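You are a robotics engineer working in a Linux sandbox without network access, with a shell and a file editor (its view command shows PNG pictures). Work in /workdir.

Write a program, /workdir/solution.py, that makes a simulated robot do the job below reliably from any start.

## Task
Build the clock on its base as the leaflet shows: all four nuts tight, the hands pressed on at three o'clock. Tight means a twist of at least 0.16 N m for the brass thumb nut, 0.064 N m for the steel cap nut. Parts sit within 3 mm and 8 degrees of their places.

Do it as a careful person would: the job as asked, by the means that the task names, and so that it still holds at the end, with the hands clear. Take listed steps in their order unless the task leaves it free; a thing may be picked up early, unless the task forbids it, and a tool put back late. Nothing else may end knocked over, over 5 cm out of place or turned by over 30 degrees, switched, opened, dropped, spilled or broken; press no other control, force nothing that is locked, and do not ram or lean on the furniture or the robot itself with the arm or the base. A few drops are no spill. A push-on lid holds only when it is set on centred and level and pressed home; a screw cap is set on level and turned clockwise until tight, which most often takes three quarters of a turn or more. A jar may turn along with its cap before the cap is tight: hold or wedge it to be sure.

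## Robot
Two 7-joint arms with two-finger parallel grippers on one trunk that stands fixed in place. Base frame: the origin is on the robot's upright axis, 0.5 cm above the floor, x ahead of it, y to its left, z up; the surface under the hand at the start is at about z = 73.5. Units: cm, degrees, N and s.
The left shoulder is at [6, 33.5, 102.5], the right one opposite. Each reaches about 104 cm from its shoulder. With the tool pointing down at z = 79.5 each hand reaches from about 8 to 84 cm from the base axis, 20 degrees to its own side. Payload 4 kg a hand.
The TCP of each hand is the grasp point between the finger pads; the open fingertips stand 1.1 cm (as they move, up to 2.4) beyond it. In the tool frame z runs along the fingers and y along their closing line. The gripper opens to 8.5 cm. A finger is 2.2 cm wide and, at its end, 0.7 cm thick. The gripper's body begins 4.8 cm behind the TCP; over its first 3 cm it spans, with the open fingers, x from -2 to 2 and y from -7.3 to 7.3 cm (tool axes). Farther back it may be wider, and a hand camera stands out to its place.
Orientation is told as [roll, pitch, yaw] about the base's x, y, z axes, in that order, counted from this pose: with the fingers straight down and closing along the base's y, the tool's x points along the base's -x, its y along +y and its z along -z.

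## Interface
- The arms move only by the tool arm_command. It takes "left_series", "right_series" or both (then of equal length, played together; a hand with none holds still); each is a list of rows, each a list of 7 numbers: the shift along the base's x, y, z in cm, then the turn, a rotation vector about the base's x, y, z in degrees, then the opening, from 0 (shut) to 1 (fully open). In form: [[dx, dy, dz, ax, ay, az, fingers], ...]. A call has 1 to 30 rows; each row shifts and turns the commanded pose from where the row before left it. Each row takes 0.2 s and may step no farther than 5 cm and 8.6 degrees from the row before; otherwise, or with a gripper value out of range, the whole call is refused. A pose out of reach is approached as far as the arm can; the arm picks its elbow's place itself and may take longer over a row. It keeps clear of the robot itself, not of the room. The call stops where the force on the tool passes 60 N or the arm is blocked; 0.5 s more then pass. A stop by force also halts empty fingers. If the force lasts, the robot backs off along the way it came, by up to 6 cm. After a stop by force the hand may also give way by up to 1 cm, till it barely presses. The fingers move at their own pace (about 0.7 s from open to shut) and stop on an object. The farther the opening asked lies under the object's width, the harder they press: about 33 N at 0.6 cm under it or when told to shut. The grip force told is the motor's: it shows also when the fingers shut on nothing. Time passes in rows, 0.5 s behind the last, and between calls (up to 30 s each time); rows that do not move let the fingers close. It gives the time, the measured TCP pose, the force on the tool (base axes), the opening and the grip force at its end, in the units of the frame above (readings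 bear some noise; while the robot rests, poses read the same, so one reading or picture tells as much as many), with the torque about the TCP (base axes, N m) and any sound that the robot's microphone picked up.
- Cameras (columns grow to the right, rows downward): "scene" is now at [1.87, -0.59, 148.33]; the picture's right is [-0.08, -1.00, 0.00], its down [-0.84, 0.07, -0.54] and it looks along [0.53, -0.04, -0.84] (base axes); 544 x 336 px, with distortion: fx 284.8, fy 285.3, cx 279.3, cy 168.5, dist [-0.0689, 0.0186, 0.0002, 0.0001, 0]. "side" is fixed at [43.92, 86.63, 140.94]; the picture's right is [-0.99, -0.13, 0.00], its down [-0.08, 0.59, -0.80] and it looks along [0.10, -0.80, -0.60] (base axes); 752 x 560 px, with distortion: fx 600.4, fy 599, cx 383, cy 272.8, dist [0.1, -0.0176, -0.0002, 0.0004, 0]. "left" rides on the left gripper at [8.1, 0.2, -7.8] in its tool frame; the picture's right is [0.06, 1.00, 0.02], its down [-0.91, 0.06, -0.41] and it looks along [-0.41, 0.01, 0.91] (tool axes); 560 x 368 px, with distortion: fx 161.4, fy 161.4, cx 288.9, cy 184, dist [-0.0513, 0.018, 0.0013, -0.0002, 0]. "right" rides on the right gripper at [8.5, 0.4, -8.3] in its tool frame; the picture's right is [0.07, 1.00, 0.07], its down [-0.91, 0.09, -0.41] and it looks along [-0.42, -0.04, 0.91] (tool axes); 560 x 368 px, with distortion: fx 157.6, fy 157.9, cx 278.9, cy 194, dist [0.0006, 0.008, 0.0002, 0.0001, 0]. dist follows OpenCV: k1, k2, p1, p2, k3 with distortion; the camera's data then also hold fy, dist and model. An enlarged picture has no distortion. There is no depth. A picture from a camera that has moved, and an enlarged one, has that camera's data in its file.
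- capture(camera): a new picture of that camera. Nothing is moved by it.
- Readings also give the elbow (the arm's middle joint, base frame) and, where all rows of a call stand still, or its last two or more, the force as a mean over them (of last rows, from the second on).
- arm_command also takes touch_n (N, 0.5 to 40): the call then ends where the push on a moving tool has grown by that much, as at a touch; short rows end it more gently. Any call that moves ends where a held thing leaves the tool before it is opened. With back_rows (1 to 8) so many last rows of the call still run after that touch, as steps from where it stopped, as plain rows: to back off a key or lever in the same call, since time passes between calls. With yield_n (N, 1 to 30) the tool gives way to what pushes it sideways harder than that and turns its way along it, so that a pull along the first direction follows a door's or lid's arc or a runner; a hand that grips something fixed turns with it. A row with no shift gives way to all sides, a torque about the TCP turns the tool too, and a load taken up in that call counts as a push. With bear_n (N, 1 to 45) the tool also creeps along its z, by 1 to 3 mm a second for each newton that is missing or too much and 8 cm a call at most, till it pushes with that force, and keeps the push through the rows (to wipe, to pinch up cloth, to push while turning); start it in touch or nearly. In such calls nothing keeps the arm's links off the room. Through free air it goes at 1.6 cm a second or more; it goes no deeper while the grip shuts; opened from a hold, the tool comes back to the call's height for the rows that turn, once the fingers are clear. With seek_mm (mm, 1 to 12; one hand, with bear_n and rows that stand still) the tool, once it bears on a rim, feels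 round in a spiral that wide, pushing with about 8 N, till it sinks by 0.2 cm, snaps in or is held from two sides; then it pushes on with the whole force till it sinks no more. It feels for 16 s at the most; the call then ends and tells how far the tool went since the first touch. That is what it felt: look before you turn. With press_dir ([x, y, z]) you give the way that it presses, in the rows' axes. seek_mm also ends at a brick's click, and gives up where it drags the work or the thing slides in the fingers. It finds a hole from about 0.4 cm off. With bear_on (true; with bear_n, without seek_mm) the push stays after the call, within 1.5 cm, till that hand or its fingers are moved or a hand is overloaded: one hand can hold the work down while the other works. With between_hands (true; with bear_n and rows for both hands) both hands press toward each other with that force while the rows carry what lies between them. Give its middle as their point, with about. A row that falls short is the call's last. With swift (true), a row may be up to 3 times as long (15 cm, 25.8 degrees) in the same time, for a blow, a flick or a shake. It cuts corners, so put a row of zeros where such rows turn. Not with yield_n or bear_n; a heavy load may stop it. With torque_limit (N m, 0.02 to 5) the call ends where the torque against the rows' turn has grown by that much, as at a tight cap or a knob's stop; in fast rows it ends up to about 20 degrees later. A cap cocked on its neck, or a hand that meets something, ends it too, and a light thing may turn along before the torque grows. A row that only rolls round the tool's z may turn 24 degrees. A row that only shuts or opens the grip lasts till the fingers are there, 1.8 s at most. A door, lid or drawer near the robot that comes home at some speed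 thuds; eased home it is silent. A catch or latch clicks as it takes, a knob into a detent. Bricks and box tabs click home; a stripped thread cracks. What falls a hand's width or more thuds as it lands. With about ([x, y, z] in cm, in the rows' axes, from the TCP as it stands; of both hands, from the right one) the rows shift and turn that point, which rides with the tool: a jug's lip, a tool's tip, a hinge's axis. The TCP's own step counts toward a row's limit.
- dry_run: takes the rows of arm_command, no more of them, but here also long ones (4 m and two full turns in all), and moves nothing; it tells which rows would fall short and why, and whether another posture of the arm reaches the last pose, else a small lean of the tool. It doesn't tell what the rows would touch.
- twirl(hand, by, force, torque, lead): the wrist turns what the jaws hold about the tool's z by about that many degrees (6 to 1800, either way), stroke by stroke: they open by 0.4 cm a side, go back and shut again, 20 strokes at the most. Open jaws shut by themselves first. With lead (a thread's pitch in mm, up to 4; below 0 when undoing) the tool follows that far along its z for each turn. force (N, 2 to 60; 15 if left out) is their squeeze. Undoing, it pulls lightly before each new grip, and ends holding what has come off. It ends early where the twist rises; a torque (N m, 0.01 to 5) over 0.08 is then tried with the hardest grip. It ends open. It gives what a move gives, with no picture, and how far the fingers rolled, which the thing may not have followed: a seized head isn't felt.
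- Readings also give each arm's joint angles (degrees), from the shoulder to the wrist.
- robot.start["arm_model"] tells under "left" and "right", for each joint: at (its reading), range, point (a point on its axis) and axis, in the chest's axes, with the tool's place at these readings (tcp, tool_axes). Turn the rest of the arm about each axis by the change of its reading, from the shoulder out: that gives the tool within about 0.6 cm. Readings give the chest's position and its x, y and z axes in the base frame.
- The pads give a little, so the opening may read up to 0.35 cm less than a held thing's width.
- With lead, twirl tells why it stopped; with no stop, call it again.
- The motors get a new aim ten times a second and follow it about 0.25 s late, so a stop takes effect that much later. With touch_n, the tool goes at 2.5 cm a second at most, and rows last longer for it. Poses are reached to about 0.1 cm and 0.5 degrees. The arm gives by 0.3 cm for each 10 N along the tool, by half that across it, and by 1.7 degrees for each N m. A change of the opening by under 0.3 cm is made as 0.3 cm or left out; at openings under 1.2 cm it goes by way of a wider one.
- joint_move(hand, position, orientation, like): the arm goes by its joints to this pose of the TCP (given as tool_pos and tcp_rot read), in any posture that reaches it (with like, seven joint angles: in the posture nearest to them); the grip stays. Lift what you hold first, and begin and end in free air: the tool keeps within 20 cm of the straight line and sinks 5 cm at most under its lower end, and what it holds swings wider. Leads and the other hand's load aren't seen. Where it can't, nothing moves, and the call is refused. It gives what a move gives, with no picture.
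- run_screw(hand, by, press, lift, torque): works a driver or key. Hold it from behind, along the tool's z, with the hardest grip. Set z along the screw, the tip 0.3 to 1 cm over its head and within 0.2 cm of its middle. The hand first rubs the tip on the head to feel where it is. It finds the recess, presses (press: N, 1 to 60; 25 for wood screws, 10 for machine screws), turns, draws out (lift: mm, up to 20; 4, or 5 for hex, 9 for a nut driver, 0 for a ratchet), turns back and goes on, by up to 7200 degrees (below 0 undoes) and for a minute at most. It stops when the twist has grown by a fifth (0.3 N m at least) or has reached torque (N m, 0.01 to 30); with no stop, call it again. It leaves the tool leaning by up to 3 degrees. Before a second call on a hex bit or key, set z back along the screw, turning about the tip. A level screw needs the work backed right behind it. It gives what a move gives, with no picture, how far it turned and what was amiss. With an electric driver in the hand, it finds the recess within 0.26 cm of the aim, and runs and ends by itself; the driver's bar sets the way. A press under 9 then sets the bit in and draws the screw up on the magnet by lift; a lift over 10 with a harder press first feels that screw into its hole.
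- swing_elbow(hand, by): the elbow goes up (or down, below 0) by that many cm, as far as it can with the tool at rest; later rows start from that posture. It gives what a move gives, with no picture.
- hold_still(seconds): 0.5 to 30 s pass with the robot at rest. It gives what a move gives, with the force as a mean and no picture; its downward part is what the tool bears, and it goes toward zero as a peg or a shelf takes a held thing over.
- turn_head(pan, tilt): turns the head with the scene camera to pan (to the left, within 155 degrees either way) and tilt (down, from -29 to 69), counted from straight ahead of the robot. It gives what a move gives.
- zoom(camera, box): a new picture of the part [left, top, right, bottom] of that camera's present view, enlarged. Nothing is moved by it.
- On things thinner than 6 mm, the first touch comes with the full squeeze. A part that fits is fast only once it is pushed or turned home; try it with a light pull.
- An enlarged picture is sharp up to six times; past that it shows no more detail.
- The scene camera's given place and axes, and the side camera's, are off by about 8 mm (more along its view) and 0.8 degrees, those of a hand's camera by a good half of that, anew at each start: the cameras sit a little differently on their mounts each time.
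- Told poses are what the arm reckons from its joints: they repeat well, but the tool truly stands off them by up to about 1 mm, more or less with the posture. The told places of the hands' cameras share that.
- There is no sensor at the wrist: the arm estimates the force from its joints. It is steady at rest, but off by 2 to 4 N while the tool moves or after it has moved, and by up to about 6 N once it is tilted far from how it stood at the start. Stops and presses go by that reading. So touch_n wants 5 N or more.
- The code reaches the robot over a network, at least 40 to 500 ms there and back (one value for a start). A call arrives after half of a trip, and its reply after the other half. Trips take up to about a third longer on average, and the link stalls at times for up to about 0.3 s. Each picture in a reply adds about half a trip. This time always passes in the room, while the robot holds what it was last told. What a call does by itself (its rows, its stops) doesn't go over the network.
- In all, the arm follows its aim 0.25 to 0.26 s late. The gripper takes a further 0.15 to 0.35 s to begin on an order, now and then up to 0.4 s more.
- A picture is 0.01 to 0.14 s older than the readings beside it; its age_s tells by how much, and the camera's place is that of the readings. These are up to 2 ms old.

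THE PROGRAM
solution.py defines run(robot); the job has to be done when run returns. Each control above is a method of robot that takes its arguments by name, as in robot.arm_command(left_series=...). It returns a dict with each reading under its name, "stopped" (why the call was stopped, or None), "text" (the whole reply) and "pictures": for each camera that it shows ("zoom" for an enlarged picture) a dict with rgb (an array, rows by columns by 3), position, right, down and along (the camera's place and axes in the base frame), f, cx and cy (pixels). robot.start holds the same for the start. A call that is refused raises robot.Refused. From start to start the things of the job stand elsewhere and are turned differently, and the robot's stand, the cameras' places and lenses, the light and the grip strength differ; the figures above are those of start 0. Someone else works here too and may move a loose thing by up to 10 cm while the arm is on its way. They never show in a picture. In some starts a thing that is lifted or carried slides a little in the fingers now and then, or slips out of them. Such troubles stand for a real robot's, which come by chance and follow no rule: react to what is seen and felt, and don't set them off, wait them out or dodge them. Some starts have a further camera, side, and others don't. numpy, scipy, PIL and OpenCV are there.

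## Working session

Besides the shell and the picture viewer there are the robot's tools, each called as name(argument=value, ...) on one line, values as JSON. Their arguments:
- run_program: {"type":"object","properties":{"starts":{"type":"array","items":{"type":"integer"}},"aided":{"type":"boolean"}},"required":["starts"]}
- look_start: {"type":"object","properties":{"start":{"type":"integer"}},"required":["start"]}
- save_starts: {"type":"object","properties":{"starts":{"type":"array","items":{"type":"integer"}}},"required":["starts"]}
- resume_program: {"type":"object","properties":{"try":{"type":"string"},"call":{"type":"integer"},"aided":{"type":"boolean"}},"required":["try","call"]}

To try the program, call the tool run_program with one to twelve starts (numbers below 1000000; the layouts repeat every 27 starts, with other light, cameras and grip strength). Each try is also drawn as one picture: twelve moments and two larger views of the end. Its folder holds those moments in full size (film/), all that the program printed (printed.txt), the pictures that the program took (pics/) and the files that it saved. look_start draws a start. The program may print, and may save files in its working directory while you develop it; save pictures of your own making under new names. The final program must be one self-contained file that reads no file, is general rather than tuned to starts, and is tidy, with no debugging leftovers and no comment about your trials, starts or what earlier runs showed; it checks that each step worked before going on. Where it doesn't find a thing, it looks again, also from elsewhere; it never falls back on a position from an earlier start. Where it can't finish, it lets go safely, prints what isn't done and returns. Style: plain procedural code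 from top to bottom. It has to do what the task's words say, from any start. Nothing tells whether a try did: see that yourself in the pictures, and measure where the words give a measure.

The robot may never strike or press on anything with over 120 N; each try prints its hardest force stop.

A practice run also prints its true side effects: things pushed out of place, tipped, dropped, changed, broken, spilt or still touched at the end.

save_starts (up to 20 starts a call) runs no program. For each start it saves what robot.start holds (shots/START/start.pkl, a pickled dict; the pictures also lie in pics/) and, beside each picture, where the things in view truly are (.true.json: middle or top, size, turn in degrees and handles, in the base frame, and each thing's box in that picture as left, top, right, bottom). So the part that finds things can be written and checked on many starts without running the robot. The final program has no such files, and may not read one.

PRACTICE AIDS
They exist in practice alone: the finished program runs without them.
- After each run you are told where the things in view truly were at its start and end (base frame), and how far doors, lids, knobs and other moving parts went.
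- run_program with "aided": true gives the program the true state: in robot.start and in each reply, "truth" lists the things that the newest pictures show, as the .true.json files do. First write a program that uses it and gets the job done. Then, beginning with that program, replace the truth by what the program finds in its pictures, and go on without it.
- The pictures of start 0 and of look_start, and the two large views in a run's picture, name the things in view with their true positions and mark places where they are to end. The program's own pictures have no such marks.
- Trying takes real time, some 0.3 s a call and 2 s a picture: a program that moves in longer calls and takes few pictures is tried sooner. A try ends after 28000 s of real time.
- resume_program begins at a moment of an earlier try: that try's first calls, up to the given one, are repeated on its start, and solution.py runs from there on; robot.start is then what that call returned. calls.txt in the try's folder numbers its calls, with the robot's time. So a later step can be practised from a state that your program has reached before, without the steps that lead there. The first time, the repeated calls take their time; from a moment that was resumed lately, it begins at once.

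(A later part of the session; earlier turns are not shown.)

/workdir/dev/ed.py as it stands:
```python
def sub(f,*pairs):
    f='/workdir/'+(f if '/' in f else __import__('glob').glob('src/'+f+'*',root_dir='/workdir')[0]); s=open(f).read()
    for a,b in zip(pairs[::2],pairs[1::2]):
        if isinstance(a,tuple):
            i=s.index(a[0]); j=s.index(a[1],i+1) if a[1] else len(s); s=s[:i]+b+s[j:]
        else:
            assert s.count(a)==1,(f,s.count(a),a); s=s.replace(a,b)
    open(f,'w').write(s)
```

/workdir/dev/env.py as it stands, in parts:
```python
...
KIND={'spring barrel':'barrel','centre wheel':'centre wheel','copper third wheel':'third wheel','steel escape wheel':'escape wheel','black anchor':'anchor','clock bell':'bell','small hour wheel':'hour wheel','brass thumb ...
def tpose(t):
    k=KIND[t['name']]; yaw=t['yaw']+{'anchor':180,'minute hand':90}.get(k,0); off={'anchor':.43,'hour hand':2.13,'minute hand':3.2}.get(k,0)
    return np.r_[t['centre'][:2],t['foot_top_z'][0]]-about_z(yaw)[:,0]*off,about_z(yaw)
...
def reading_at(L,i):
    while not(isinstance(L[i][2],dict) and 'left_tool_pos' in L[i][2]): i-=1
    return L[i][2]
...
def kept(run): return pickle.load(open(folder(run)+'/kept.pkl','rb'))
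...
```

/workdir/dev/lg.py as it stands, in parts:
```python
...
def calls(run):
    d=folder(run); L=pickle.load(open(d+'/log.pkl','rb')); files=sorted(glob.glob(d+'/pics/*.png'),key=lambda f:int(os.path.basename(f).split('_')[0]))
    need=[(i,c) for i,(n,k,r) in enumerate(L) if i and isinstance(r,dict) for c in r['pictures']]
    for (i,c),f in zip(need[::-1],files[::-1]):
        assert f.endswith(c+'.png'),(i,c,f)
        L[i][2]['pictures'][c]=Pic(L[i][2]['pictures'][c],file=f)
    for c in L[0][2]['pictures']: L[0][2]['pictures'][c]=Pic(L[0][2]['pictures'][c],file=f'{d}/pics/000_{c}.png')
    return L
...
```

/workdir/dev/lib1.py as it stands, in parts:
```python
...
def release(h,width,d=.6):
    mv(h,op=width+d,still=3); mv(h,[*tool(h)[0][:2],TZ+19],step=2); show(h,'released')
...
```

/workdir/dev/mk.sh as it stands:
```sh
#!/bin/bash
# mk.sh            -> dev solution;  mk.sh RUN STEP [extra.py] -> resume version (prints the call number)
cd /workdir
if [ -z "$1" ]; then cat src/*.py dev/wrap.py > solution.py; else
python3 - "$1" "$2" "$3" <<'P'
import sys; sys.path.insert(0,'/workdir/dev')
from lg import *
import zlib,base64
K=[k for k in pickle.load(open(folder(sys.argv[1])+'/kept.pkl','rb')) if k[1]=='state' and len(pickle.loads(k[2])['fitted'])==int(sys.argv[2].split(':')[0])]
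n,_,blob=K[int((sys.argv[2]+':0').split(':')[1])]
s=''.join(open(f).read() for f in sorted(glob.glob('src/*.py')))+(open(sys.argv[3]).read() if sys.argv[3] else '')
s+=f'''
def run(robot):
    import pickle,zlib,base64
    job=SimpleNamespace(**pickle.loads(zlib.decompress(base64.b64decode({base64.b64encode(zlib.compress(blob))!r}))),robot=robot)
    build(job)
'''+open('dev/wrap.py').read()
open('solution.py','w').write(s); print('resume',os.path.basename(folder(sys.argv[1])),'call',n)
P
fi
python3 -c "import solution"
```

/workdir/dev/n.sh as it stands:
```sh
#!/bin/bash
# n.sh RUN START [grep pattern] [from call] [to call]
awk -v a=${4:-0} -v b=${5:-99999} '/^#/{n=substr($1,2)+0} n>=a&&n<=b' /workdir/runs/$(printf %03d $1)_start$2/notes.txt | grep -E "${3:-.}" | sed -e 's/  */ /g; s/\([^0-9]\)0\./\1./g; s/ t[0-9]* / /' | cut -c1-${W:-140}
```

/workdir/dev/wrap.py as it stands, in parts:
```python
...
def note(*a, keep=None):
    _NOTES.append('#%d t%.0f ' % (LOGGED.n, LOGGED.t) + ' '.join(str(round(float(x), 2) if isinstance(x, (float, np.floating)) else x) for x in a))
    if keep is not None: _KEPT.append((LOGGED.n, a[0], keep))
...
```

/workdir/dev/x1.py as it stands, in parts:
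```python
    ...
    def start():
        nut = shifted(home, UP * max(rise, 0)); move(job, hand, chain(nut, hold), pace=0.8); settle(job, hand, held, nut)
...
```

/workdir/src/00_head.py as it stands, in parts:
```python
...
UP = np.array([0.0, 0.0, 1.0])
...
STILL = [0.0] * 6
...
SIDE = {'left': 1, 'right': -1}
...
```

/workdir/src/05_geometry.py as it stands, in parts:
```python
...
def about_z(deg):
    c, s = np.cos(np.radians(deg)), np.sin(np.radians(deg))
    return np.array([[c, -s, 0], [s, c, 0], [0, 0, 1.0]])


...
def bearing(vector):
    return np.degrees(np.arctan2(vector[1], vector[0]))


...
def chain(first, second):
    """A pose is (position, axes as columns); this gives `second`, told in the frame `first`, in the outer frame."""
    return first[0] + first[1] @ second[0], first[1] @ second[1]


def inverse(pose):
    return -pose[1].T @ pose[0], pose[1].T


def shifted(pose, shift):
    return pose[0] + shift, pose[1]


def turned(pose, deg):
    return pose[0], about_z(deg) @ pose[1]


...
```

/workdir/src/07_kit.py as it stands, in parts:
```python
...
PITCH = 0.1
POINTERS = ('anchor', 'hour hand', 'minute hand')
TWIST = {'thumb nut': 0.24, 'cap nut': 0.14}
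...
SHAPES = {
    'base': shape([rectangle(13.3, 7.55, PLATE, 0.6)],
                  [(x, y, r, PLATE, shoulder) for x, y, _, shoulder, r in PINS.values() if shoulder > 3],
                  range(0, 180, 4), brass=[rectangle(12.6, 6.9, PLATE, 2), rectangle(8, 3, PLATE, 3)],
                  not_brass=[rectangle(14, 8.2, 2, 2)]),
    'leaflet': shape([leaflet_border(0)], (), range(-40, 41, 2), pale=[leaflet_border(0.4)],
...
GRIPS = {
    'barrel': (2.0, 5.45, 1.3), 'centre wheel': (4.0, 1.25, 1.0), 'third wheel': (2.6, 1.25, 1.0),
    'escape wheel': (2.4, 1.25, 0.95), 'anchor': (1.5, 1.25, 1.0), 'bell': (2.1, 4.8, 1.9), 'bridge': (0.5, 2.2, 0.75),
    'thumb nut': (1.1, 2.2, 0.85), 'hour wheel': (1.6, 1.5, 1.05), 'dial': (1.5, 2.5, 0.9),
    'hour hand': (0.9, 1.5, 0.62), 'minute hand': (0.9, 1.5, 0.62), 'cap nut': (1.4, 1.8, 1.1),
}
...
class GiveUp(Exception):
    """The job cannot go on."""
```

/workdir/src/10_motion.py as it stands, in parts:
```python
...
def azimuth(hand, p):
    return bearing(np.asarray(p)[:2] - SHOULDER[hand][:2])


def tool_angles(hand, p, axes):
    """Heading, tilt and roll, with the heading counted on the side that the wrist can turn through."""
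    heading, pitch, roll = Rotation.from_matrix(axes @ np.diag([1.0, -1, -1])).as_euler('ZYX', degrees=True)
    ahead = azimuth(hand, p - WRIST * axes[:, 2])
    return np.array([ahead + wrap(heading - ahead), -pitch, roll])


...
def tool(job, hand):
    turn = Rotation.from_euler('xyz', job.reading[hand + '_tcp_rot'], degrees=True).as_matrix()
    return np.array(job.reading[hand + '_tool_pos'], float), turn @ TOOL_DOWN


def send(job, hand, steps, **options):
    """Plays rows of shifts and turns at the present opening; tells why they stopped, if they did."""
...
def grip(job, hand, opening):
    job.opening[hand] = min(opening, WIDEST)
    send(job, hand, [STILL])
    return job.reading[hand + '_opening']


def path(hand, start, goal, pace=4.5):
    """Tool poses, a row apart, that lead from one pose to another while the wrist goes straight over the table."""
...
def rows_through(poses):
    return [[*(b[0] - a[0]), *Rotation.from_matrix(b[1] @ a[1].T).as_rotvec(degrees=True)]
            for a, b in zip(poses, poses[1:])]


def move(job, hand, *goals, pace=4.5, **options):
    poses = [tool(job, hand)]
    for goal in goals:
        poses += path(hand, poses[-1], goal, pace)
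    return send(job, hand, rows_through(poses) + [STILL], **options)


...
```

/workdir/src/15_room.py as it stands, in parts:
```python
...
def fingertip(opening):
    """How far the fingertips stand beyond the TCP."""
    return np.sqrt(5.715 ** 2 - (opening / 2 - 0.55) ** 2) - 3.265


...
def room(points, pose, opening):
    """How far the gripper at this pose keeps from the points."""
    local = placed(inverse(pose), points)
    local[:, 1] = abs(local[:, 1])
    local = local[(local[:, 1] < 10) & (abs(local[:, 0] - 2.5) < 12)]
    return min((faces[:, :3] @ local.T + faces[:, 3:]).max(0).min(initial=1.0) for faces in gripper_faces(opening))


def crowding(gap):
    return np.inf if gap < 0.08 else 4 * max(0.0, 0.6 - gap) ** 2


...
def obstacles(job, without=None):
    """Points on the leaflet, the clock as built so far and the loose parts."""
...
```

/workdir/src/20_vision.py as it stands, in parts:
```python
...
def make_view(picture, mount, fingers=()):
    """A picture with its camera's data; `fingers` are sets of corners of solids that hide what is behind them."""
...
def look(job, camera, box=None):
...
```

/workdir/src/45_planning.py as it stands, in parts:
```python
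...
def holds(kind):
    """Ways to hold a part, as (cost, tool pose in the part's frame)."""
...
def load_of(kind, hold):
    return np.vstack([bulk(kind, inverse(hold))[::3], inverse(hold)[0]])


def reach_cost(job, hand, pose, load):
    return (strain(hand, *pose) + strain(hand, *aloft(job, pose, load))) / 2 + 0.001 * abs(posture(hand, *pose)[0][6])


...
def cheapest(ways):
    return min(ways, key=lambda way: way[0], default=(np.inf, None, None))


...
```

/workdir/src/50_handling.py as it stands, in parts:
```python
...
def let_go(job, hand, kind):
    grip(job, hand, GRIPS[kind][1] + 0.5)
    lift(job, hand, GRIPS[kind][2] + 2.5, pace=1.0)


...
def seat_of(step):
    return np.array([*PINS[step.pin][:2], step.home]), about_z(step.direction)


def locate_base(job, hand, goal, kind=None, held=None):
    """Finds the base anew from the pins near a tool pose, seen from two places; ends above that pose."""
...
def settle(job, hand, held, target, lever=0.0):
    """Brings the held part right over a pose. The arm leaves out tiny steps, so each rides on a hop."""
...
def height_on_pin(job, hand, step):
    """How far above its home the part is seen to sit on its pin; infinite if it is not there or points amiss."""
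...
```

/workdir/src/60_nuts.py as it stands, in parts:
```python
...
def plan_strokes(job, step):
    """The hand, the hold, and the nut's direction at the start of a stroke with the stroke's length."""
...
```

```bash
cd /workdir && W=170 dev/n.sh 15 59 '==|stroke|wind|twirl|rest|press|seated|in hand .* hand|heard|lowered' | sed 's/np.float64//; s/torque grew by the a/TQ/'
```

```text
#107 == bridge centre direct right 2.63 [80.8 22. -. ] 67.95 3.6 0
#147 lowered -.06 0 [-.5, 1.5, -2.0] 2.18
#153 seated bridge .6 [-.07 .06 . ] -.01 true off [-.07 -.15 -.03] 179.9 tilt 0
#153 == hour wheel centre direct left 2.37 [40. 32. -.] -22.06 2.9 0
#184 lowered .12 0 [-.1, .4, 1.5] 1.48
#190 seated hour wheel .47 [.03 .04 .05] .0 true off [-.05 .05 -.02] tilt 0
#190 == hour hand centre direct right 1.77 [-106. 22. .] 58.07 2.9 0
#214 in hand hour hand .69 [-.01 -.06 .02] lean .0 off [-.01 -.04 -.02] -.2 tilt 0 1.48
#217 in hand hour hand .64 [ .06 -.05 .04] lean .0 off [-.02 -.04 .1 ] .4 tilt 1 1.48
#225 lowered .19 0 [-.8, 1.9, 2.7] 1.4
#226 in hand hour hand .5 [-.15 -.01 -.01] lean .0 off [-.14 -.13 .12] 6.9 tilt 1 1.4
#229 resting off [ .04 -.06 -.16] -11.1 tilt 0
#232 press 12 .03 .82
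#233 >> ['heard: snap']
#233 press 22 -.08 heard: snap .9
#240 seated hour hand .62 [ .01 -.02 -.01] 11.34 true off [ .04 -.16 -.06] -11.1 tilt 0
#240 == minute hand centre direct right 2.02 [-144. 12. .] 37.94 2.9 0
#262 in hand minute hand .74 [-.04 .02 -.01] lean .0 off [ . -.12 -.06] .3 tilt 1 1.4
#265 in hand minute hand .73 [-.01 -.04 -.03] lean .0 off [-.1 -.09 -.12] .7 tilt 1 1.4
#268 lowered .03 0 [.1, .1, 2.0] 1.4
#269 in hand minute hand .69 [-.01 .03 .01] lean .0 off [-.03 -.19 -.09] .7 tilt 1 1.4
#272 resting off [-.02 -.13 .57] 1.0 tilt 6
#277 press 12 -.05 .94
#278 press 22 -.08 .94
#279 >> ['heard: snap']
#279 press 32 -.74 heard: snap 2.77
#286 seated minute hand .67 [-.01 -. -.03] -2.56 true off [ .06 -.08 -.03] 2.0 tilt 0
#286 == cap nut centre direct right 1.25 [40. 12. -.] 17.99 3.2 0
#327 lowered .7 0 [-1.3, .4, .7] 1.76
#333 seated cap nut .71 [.02 . .65] -.0 true off [ .02 -.08 -.63] tilt 0
#333 strokes cap nut right 32.0 120
#351 stroke 51 TQ z .65 slip 0 [-.3 .5 . .01] 35.7
#358 stroke 120 z .55 slip -1 [ 3.7 2.4 -.1 -.1] 35.7
#365 stroke 120 z .55 slip 1 [2.3 .5 1.3 .15] 36.1
#371 stroke 22 TQ z .55 slip 0 [ .4 -.4 .1 . ] 35.2
#378 stroke 120 z .55 slip 0 [ 2.8 1.5 -.2 -. ] 35.7
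#388 stroke 120 z .45 slip 1 [ 1.1 2.8 -.1 -.17] 35.7
#396 stroke 120 z .45 slip 0 [2.7 .5 .4 .01] 35.4
#403 stroke 120 z .45 slip 0 [ 1.8 -.2 -.1 -.01] 35.7
#415 stroke 120 z .35 slip 1 [.5 1.7 3.2 .1] 35.8
#423 stroke 120 z .35 slip 0 [ 5. .5 -.2 .05] 35.8
#429 stroke 120 z .35 slip 0 [ 1. 1.6 -.2 -.01] 35.5
#436 stroke 120 z .25 slip 1 [ 4.3 2. -.5 -.22] 35.6
#443 stroke 120 z .25 slip -1 [2.7 1.8 1. .03] 36.6
#450 stroke 120 z .25 slip 1 [ 1.6 -.2 .2 -.04] 35.7
#458 stroke 120 z .15 slip 1 [ . .3 -.2 -.03] 35.9
#469 stroke 120 z .15 slip -1 [1.5 2.5 .1 .06] 35.9
#481 stroke 120 z .15 slip 0 [ 1.7 -.4 2.1 .04] 35.6
#489 stroke 120 z .05 slip 1 [.4 .3 . .06] 36.3
#498 stroke 120 z .05 slip 0 [1.3 2.7 1.4 .08] 36.0
#507 stroke 81 TQ z .05 slip 29 [ .5 1.1 .9 -.08] 35.5
#515 wind 3 3 [-.5 1.4 -.1 .05] -.02 1.79 ((.05), -107.0)
#526 wind 6 3 [3.9 3.2 .1 .1] .11 1.79 ((.05), -107.0)
#532 wind 6 1 [-.6 .7 1.6 .09] .06 1.79 ((.05), -107.0)
#538 wind 12 3 [ 3.1 1.7 2.7 -.01] -.1 1.79 ((.05), -107.0)
#549 wind 12 3 [1. 2.8 .4 .05] -.03 1.79 ((.05), -107.0)
#558 wind 20 3 [ 2.6 1.6 .1 -.03] -.05 1.76 ((.05), -107.0)
#569 wind 40 5 [ 5.8 -1. 1.2 .5] .5 1.76 ((.05), -107.0)
#575 wind 6 3 [.8 1.2 .5 .09] .08 1.79 ((.05), -107.0)
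#577 == thumb nut three direct right .8 [30. -. .] 7.98 3.6 0
#608 lowered .67 0 [-1.1, 1.7, 1.1] 2.11
#614 seated thumb nut .72 [.01 .01 .66] .0 true off [-.02 -.13 -.62] tilt 0
#614 strokes thumb nut right -.0 230
#638 stroke 230 z .6 slip 0 [-.9 -.9 2.2 -.02] 35.6
#646 stroke 230 z .5 slip -1 [.4 . 3.4 .06] 35.5
#654 stroke 230 z .4 slip -2 [-1. 3.4 2. .06] 36.4
#664 stroke 230 z .4 slip -4 [-.5 2.9 2.1 .01] 35.5
#670 stroke 230 z .3 slip 6 [-1.4 3.9 1.5 -.12] 36.1
#680 stroke 230 z .2 slip 5 [ 1.7 -.9 3.1 -.05] 35.9
#691 stroke 230 TQ z .2 slip 5 [ .5 .1 1.4 -.03] 35.5
#701 stroke 230 z .1 slip 5 [-.2 2.8 1.3 .16] 35.6
#710 stroke 230 z .1 slip 5 [-1.4 .9 3.1 .05] 35.7
#718 stroke 116 TQ z .0 slip 4 [-.5 -.8 -.2 -.2] 35.9
#724 stroke 2 TQ z .0 slip 14 [-.6 .3 -.1 .03] 35.6
#731 wind 3 3 [-.5 -.3 3.2 -.13] -.18 2.26 ((.0), 82.0)
#737 wind 6 3 [. .1 . .06] -.01 2.22 ((.0), 80.0)
#743 wind 6 1 [ . -.2 .1 .08] .05 2.26 ((.0), 78.0)
#749 wind 12 3 [ .1 .3 -.2 .03] .04 2.22 ((.0), 76.0)
#761 wind 12 3 [. . .1 .05] -.12 2.22 ((.0), 74.0)
#771 wind 20 3 [-.6 -.4 .3 -.03] -.06 2.18 ((.0), 72.0)
#780 wind 40 5 [ .4 -.2 -.2 .61] .32 2.15 ((.0), 62.0)
#787 wind 6 3 [.7 .3 .4 .3] .2 2.26 ((.0), 62.0)
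#790 >> ['fingers rolled: .0', 'strokes: 2', 'stopped: the twist at the wrist rose to the torque asked for']
#791 twirl .07 ['fingers rolled: .0', 'strokes: 2', 'stopped: the twist at the wrist rose to the torque asked for'] ((.0), 62.0)
#798 >> ['fingers rolled: .0', 'strokes: 2', 'stopped: the twist at the wrist rose to the torque asked for']
#799 twirl .1 ['fingers rolled: .0', 'strokes: 2', 'stopped: the twist at the wrist rose to the torque asked for'] ((.0), 61.0)
#801 >> ['fingers rolled: 31.0', 'strokes: 2', 'stopped: the twist at the wrist rose to the torque asked for']
#802 twirl .2 ['fingers rolled: 31.0', 'strokes: 2', 'stopped: the twist at the wrist rose to the torque asked for'] ((.0), 61.0)
#805 >> ['fingers rolled: 93.0', 'strokes: 3', 'stopped: the twist at the wrist rose to the torque asked for']
#806 twirl .3 ['fingers rolled: 93.0', 'strokes: 3', 'stopped: the twist at the wrist rose to the torque asked for'] ((.0), 61.0)
```

```bash
cd /workdir && W=170 dev/n.sh 15 27 '.' 110 301 | grep -v -E 'settle|locate' | sed 's/np.float64//'; cat runs/015_start62/printed.txt; ls runs/015_start62/pics | tail -3
```

```text
#120 survey hour wheel .7 [ 28.03 -22.63 73.25] off [-.17 .17 -.05] tilt 0
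#120 survey minute hand .54 [ 36.19 -41.52 73.25] off [-.58 .08 -.05] -2.0 tilt 0
#120 survey hour hand .82 [ 64.38 -50.14 73.25] off [ .13 -.26 -.05] -1.0 tilt 0
#120 survey thumb nut .87 [ 44.52 -23.38 73.25] off [ .02 .02 -.05] tilt 0
#120 survey cap nut .69 [42.68 29.54 73.25] off [-.12 -.06 -.05] tilt 0
#120 state 0
#120 == bridge centre direct left 2.18 [-77.96 . . ] -88.03 3.6 0
#122 spot bridge .65 off [-.05 -.03 -.05] -.1 tilt 0
#126 inspect bridge .9 off [-.06 -.03 -.04] -.1 tilt 0 lean .0
#130 take bridge [.02 .03 .01] 2.19
#146 in hand bridge .76 [ .01 -. -. ] lean .0 off [-.01 .06 .06] -179.9 tilt 0 2.19
#149 in hand bridge .76 [-.01 .01 . ] lean .0 off [-.05 .01 .05] -179.8 tilt 0 2.19
#153 gate 0 -.55 [-1.2, -2.3, -.3]
#155 in hand bridge .74 [ .02 -.01 -. ] lean .0 off [-.04 .03 -.03] 179.6 tilt 0 2.19
#161 gate 0 -.61 [-2.2, -.5, -.1]
#162 lowered .06 0 [-2.9, -.3, 3.0] 2.19
#168 seated bridge .71 [ .07 -.01 .03] .12 true off [-.01 -.08 -.08] -.0 tilt 0
#168 state 1
#168 == hour wheel centre direct left 1.2 [-. -. .] -58.04 2.1 0
#170 spot hour wheel .6 off [-.05 .08 -.05] tilt 0
#174 inspect hour wheel .68 off [-.05 .07 -.05] tilt 0 lean .0
#178 take hour wheel [-.06 -.01 .03] 1.49
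#190 in hand hour wheel .77 [-.02 -.02 . ] lean .0 off [-.08 .04 .03] tilt 0 1.49
#193 in hand hour wheel .75 [.01 .07 . ] lean .0 off [-.06 .05 -.06] tilt 0 1.49
#195 gate 0 -.55 [-1.6, .1, .4]
#196 lowered .01 0 [-.4, .8, 5.6] 1.49
#202 seated hour wheel .51 [-.03 -.05 .03] .0 true off [-.12 .03 -.08] tilt 0
#202 state 2
#202 == hour hand centre direct right .38 [-36. -. .] 91.96 2.9 0
#205 spot hour hand .79 off [-. -. -.05] -.3 tilt 0
#209 inspect hour hand .74 off [-.01 -. -.04] -.2 tilt 0 lean .0
#213 take hour hand [ .07 -.02 .02] 1.49
#227 in hand hour hand .68 [ .06 -.02 -.03] lean .0 off [.01 .05 .04] .4 tilt 1 1.49
#230 in hand hour hand .7 [-. -. -.02] lean .0 off [.01 .04 .08] -.0 tilt 1 1.49
#234 gate 0 -.53 [.4, .5, .1]
#235 lowered .09 0 [.7, .4, 4.0] 1.49
#236 in hand hour hand .6 [-.05 . -.05] lean .0 off [-.03 -. -.06] -.3 tilt 0 1.49
#239 resting off [-.06 -.05 -.11] -.0 tilt 0
#246 >> ['heard: snap']
#246 press 12 -.03 heard: snap .76
#253 seated hour hand .7 [-.01 .01 -.03] .02 true off [-.06 .05 -.01] -.0 tilt 0
#253 state 3
#253 == minute hand centre direct right 1.4 [12. -. .] 41.98 2.9 0
#255 spot minute hand .72 off [-.01 . -.05] .5 tilt 0
#259 inspect minute hand .76 off [-.02 -.02 -.05] .3 tilt 0 lean .0
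#263 take minute hand [ .03 -.02 . ] 1.49
#264 >> ['heard: thud', 'stopped in row 10 (right hand): the held thing left the tool; the commanded pose is now the measured']
#273 LOST minute hand
#301 survey minute hand .5 [ 37.5 -27.68 73.23] off [ 4.05 -.89 .53] 90.0 tilt 90
#301 survey thumb nut .86 [ 44.52 -23.4 73.23] off [ .02 -. -.07] tilt 0
#301 survey cap nut .71 [42.68 29.51 73.23] off [-.12 -.09 -.07] tilt 0
#301 == minute hand centre direct left .63 [-136. -. .] -78.0 2.9 0
053_zoom.png
055_zoom.json
055_zoom.png
```

```bash
cd /workdir && cat dev/lg.py | head -40; cat > /tmp/a.py <<'E'
exec(open('/workdir/dev/env.py').read())
for run in '14_56 14_59 14_62 15_27 15_55 15_59'.split():
    L=calls(run)
    for n,tag,k in kept(run):
        if tag=='in hand' and k[0] in POINTERS:
            r=reading_at(L,n); hand=L[n][1]['camera']; t=tool(SimpleNamespace(reading=r),hand)
            T=[tpose(x) for x in L[n][2].get('truth',[]) if KIND.get(x['name'])==k[0]]
            if T: 
                a=bearing(t[1][:,1]@T[0][1]); print(run,n,k[0],round(a),'mod45',round(a%45),'mod30',round(a%30),r[hand+'_opening'])
E
python3 /tmp/a.py
```

```text
import pickle,sys,glob,os,numpy as np
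from PIL import Image, ImageDraw
def load(n): return pickle.load(open(glob.glob(f'/workdir/runs/{int(n):03d}_*/log.pkl')[0],'rb'))
def folder(run):
    a,_,b=str(run).partition('_'); return sorted(glob.glob(f'/workdir/runs/{int(a):03d}_start{b or "*"}'))[0]
class Pic(dict):
    def __missing__(s,k):
        if k=='rgb': return np.array(Image.open(s['file']).convert('RGB'))
        raise KeyError(k)
def calls(run):
    d=folder(run); L=pickle.load(open(d+'/log.pkl','rb')); files=sorted(glob.glob(d+'/pics/*.png'),key=lambda f:int(os.path.basename(f).split('_')[0]))
    need=[(i,c) for i,(n,k,r) in enumerate(L) if i and isinstance(r,dict) for c in r['pictures']]
    for (i,c),f in zip(need[::-1],files[::-1]):
        assert f.endswith(c+'.png'),(i,c,f)
        L[i][2]['pictures'][c]=Pic(L[i][2]['pictures'][c],file=f)
    for c in L[0][2]['pictures']: L[0][2]['pictures'][c]=Pic(L[0][2]['pictures'][c],file=f'{d}/pics/000_{c}.png')
    return L
def sheet(ims,out='/tmp/a.png',cols=3,scale=1,labels=None):
    ims=[Image.fromarray(i) for i in ims]
    if scale!=1: ims=[i.resize((int(i.width*scale),int(i.height*scale)),Image.LANCZOS) for i in ims]
    w=max(i.width for i in ims);h=max(i.height for i in ims)
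    M=Image.new('RGB',(w*min(cols,len(ims)),h*((len(ims)+cols-1)//cols)))
    for k,i in enumerate(ims):
        i=i.convert('RGB')
        if labels: ImageDraw.Draw(i).text((3,3),str(labels[k]),fill=(255,255,0))
        M.paste(i,((k%cols)*w,(k//cols)*h))
    M.save(out)
def pic(c): return next(iter(c[2]['pictures'].values()))
if __name__=='__main__':
    L=calls(sys.argv[1]); idx=[]
    for a in sys.argv[2].split(','):
        lo,_,hi=a.partition('-'); idx+=[i for i in range(int(lo),min(len(L),int(hi or lo)+1)) if isinstance(L[i][2],dict) and L[i][2]['pictures']]
    sheet([pic(L[i])['rgb'] for i in idx],'/tmp/a.png',int(sys.argv[3]) if len(sys.argv)>3 else 3,float(sys.argv[4]) if len(sys.argv)>4 else 1,idx)
14_56 266 anchor 90 mod45 0 mod30 0 1.29
14_56 269 anchor 90 mod45 45 mod30 30 1.29
14_56 1046 hour hand -80 mod45 10 mod30 10 1.47
14_56 1049 hour hand -80 mod45 10 mod30 10 1.47
14_56 1078 minute hand -111 mod45 24 mod30 9 1.4
14_56 1081 minute hand -111 mod45 24 mod30 9 1.4
14_59 249 anchor -90 mod45 45 mod30 30 1.29
14_59 252 anchor -90 mod45 0 mod30 0 1.29
14_59 1320 hour hand 79 mod45 34 mod30 19 1.48
14_59 1323 hour hand 80 mod45 35 mod30 20 1.48
14_59 1352 minute hand -23 mod45 22 mod30 7 1.4
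14_59 1355 minute hand -23 mod45 22 mod30 7 1.4
14_62 271 anchor 90 mod45 45 mod30 30 1.28
14_62 274 anchor 90 mod45 0 mod30 0 1.28
14_62 868 hour hand 61 mod45 16 mod30 1 1.45
14_62 871 hour hand 61 mod45 16 mod30 1 1.45
14_62 902 minute hand -159 mod45 21 mod30 21 1.39
14_62 905 minute hand -160 mod45 20 mod30 20 1.39
15_27 227 hour hand -90 mod45 0 mod30 0 1.49
15_27 230 hour hand -90 mod45 45 mod30 30 1.49
15_27 236 hour hand -90 mod45 45 mod30 30 1.49
15_55 227 hour hand 49 mod45 4 mod30 19 1.49
15_55 230 hour hand 49 mod45 4 mod30 19 1.49
15_55 239 hour hand 49 mod45 4 mod30 19 1.49
15_55 274 minute hand -63 mod45 27 mod30 27 1.39
15_55 277 minute hand -64 mod45 26 mod30 26 1.39
15_55 284 minute hand -64 mod45 26 mod30 26 1.39
15_59 214 hour hand 79 mod45 34 mod30 19 1.48
15_59 217 hour hand 79 mod45 34 mod30 19 1.48
15_59 226 hour hand 68 mod45 23 mod30 8 1.4
15_59 262 minute hand -24 mod45 21 mod30 6 1.4
15_59 265 minute hand -24 mod45 21 mod30 6 1.4
15_59 269 minute hand -24 mod45 21 mod30 6 1.4
```

```bash
cd /workdir && cat > /tmp/b.py <<'E'
exec(open('/workdir/dev/env.py').read())
for run,a,b in (('15_59',229,235),('15_59',272,281),('15_55',287,293)):
    L=calls(run)
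    for i in range(a,b):
        n,k,r=L[i][:3]
        if n=='arm_command':
            h='left' if 'left_series' in k else 'right'; s=np.array(k[h+'_series'])
            print(run,i,len(s),s[:,:3].sum(0).round(2),round(s[-1,6]*8.5,2),k.get('touch_n'),r[h+'_tool_pos'],r[h+'_force'],r[h+'_opening'],r[h+'_grasp_force'],(r['stopped'] or '')[:60])
E
python3 /tmp/b.py
```

```text
15_59 230 4 [ 0.29  0.58 -1.97] 2.0 None [78.3, -9.69, 87.03] [-0.6, 2.3, -0.7] 1.99 0.0 
15_59 231 1 [0. 0. 0.] 0.85 None [78.29, -9.7, 87.04] [-0.5, 2.3, -0.8] 0.82 0.1 
15_59 232 9 [ 0.    0.   -1.08] 0.85 12 [78.31, -9.66, 86.65] [-0.3, 0.9, 8.3] 0.82 0.0 
15_59 233 11 [ 0.    0.   -1.48] 0.85 22 [78.32, -9.68, 86.54] [-7.8, -1.5, 24.6] 0.9 2.1 
15_59 234 2 [0.  0.  0.4] 0.85 None [78.32, -9.67, 86.54] [-6.1, -0.7, 20.5] 0.86 1.6 
15_59 273 4 [ 0.51  0.52 -2.03] 2.0 None [78.7, -9.38, 87.9] [1.5, 1.3, 0.1] 1.99 0.0 
15_59 274 3 [-0.05  0.    0.04] 2.0 None [78.61, -9.42, 87.95] [-0.9, 0.8, -0.3] 1.99 0.0 
15_59 275 3 [ 0.04  0.04 -0.01] 2.0 None [78.62, -9.39, 87.92] [-0.5, 1.6, 0.5] 1.99 0.0 
15_59 276 1 [0. 0. 0.] 0.85 None [78.62, -9.38, 87.95] [-0.5, 1.6, 0.4] 0.82 0.1 
15_59 277 9 [ 0.    0.   -1.08] 0.85 12 [78.61, -9.2, 87.45] [-4.2, 0.4, 4.6] 0.94 3.4 
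15_59 278 11 [ 0.    0.   -1.48] 0.85 22 [78.59, -9.19, 87.42] [-8.2, -1.0, 21.0] 0.94 3.5 
15_59 279 14 [ 0.    0.   -1.88] 0.85 32 [79.05, -9.5, 86.76] [-4.8, -0.9, 33.0] 2.77 29.4 
15_59 280 2 [0.  0.  0.4] 0.85 None [79.03, -9.47, 86.76] [-3.7, -0.4, 29.7] 2.61 28.7 
15_55 288 3 [ 0.4   0.44 -1.71] 2.0 None [67.39, 14.01, 87.77] [-1.6, 1.1, 1.1] 2.01 0.0 
15_55 289 1 [0. 0. 0.] 0.85 None [67.38, 14.01, 87.79] [-1.7, 1.2, 1.2] 0.82 0.0 
15_55 290 9 [ 0.    0.   -1.08] 0.85 12 [67.42, 14.02, 87.3] [-3.0, -2.0, 9.1] 0.82 0.2 
15_55 291 11 [ 0.    0.   -1.48] 0.85 22 [67.4, 14.03, 87.17] [-7.8, -5.5, 22.1] 0.82 0.3 
15_55 292 2 [0.  0.  0.4] 0.85 None [67.4, 14.04, 87.17] [-6.6, -4.4, 19.0] 0.82 0.3 
```

View /workdir/start0/pics/000_side.png

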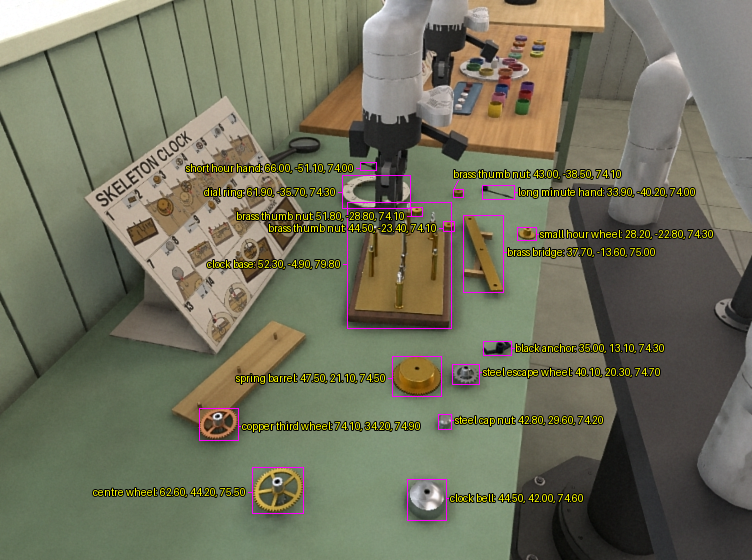

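```bash
cd /workdir
cat > /tmp/e.py <<'E'
import sys; sys.path.insert(0,'/workdir/dev')
from ed import sub
sub('30',"sightings.append((view, names[k], project(view, pose[0])))","sightings.append((camera_of(view), names[k], project(view, pose[0])))")
sub('20',"def project(view, points):",'''def camera_of(view):
    """A view's camera data without its pixels."""
    return SimpleNamespace(**{name: value for name, value in vars(view).items()
                              if name not in ('rgb', 'clear', 'gx', 'gy', 'layers')})


def project(view, points):''',
"""    job.lenses['scene'] = look(job, 'scene')
    return job.lenses['scene']""","""    view = look(job, 'scene')
    job.lenses['scene'] = camera_of(view)
    return view""")
sub('07',"TWIST = {'thumb nut': 0.24, 'cap nut': 0.14}","THREAD = 0.6\nTWIST = {'thumb nut': 0.19, 'cap nut': 0.1}",
"'hour hand': (0.9, 1.5, 0.62), 'minute hand': (0.9, 1.5, 0.62)","'hour hand': (0.9, 1.45, 0.62), 'minute hand': (0.9, 1.45, 0.62)")
sub('45',"""    elif len(SHAPES[kind].turns) > 1:
        places = [(0.0, (0, 0), heading) for heading in range(0, 360, 10)]""","""    elif kind in POINTERS:
        places = [(0.0, (0, 0), flat) for flat in np.arange(22.5, 360, 45)]""")
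sub('50',"def settle(job, hand, held, target, lever=0.0):","def settle(job, hand, held, target, lever=0.0, slack=0.0):",
"* lever / 2 < tolerance:","* lever / 2 < tolerance + slack:",
"fingertip(0.85)","fingertip(0.7)","""    grip(job, hand, 0.85)
    job.heard = ''
""","""    grip(job, hand, 0.7)
""","return score > 0.35 and","return score > 0.45 and")
sub('60',("def plan_strokes",None),'''def plan_strokes(job, step):
    """The hand, the hold, and the nut's direction at the start of a stroke with the stroke's length."""
    around, seat = obstacles(job), chain(job.base, seat_of(step))
    ways = []
    for (cost, hold), hand in product(holds(step.kind), SIDE):
        turns = azimuth(hand, seat[0]) + np.arange(153, -154, -9)
        costs = np.array([reach_cost(job, hand, pose, load_of(step.kind, hold))
                          + crowding(room(around, pose, GRIPS[step.kind][1] + 0.8))
                          for pose in (chain((seat[0], about_z(turn)), hold) for turn in turns)])
        ways += [(cost + costs[first:last + 1].max() + 45 / (last - first) + 0.2 * (hand != job.at_work),
                  (hand, hold, turns[first], turns[first] - turns[last]))
                 for first in range(len(turns)) for last in range(first + 5, len(turns), 5)]
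    if cheapest(ways)[0] == np.inf:
        raise GiveUp(f'there is no room to turn the {step.kind}')
    return cheapest(ways)[1]


def twist(job, hand, nut):
    """The torque on the tool about the nut's axis."""
    lever = (tool(job, hand)[0] - nut[0]) / 100
    return job.reading[hand + '_moment'][2] + np.cross(lever, job.reading[hand + '_force'])[2]


def stroke(job, hand, hold, nut, deg, sink):
    """Grips the nut, turns it clockwise, lets go and turns back; gives the twist that letting go took away."""
    pace = 20 if norm(hold[0][:2]) < 0.01 and sink else 8.2

    def arc(start, end):
        return [chain(shifted(turned(nut, -turn), -UP * sink * max(turn, start) / deg), hold)
                for turn in np.linspace(start, end, int(abs(end - start) / pace) + 2)]

    wide = job.opening[hand]
    settle(job, hand, inverse(hold), nut, slack=0.03)
    job.opening[hand] = 0
    stopped = send(job, hand, [STILL] + rows_through(arc(0, deg)) + [STILL])
    done = tool_angles(hand, *chain(nut, hold))[0] - tool_angles(hand, *tool(job, hand))[0]
    borne = twist(job, hand, nut)
    note('stroke', round(deg), round(done), job.reading[hand + '_opening'], job.reading[hand + '_force'], job.reading[hand + '_grasp_force'])
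    grip(job, hand, wide)
    borne -= twist(job, hand, nut)
    note('twist', borne)
    send(job, hand, rows_through([tool(job, hand)] + arc(done, 0)) + [STILL])
    return 0.0 if stopped else borne


def screw_down(job, step, rise):
    """Runs the nut down by `rise` and turns on in short strokes; true once it has borne its twist twice running."""
    hand, hold, first, length = plan_strokes(job, step)
    note('strokes', hand, tool_angles(hand, *hold)[1], inverse(hold)[0], first, length)
    job.opening[hand] = GRIPS[step.kind][1] + 0.8
    locate_base(job, hand, chain((chain(job.base, seat_of(step))[0], about_z(first)), hold))
    home = chain(job.base, seat_of(step))[0], about_z(first)
    move(job, hand, chain(shifted(home, UP * (rise + 1.5)), hold))
    move(job, hand, chain(shifted(home, UP * rise), hold), pace=0.8)
    sink = PITCH * length / 360
    for height in np.arange(rise, 0, -sink):
        stroke(job, hand, hold, shifted(home, UP * height), length * min(1.0, height / sink + 0.1), sink)
    tight = any(all(stroke(job, hand, hold, home, deg, 0) > TWIST[step.kind] for _ in range(2))
                for deg in 4 * (45, 27, 36, 18, 9))
    let_go(job, hand, step.kind)
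    return tight


def tighten(job, step):
    rise = THREAD
    for _ in range(3):
        tight = screw_down(job, step, rise)
        rise = height_on_pin(job, job.at_work, step)
        note('TIGHT', tight, rise)
        if tight and rise < 0.25:
            return
        rise = min(rise, THREAD)
    raise GiveUp(f'the {step.kind} does not come tight')


''')
sub('90',"note('TIGHT', tighten(job, step))","tighten(job, step)",
"job.lenses = {hand: make_view(robot.start['pictures'][hand], np.zeros(6)) for hand in SIDE}","job.lenses = {hand: camera_of(make_view(robot.start['pictures'][hand], np.zeros(6))) for hand in SIDE}",
"for _ in range(5):","for _ in range(3):")
E
python3 /tmp/e.py && dev/mk.sh
```

```text
(no output)
```

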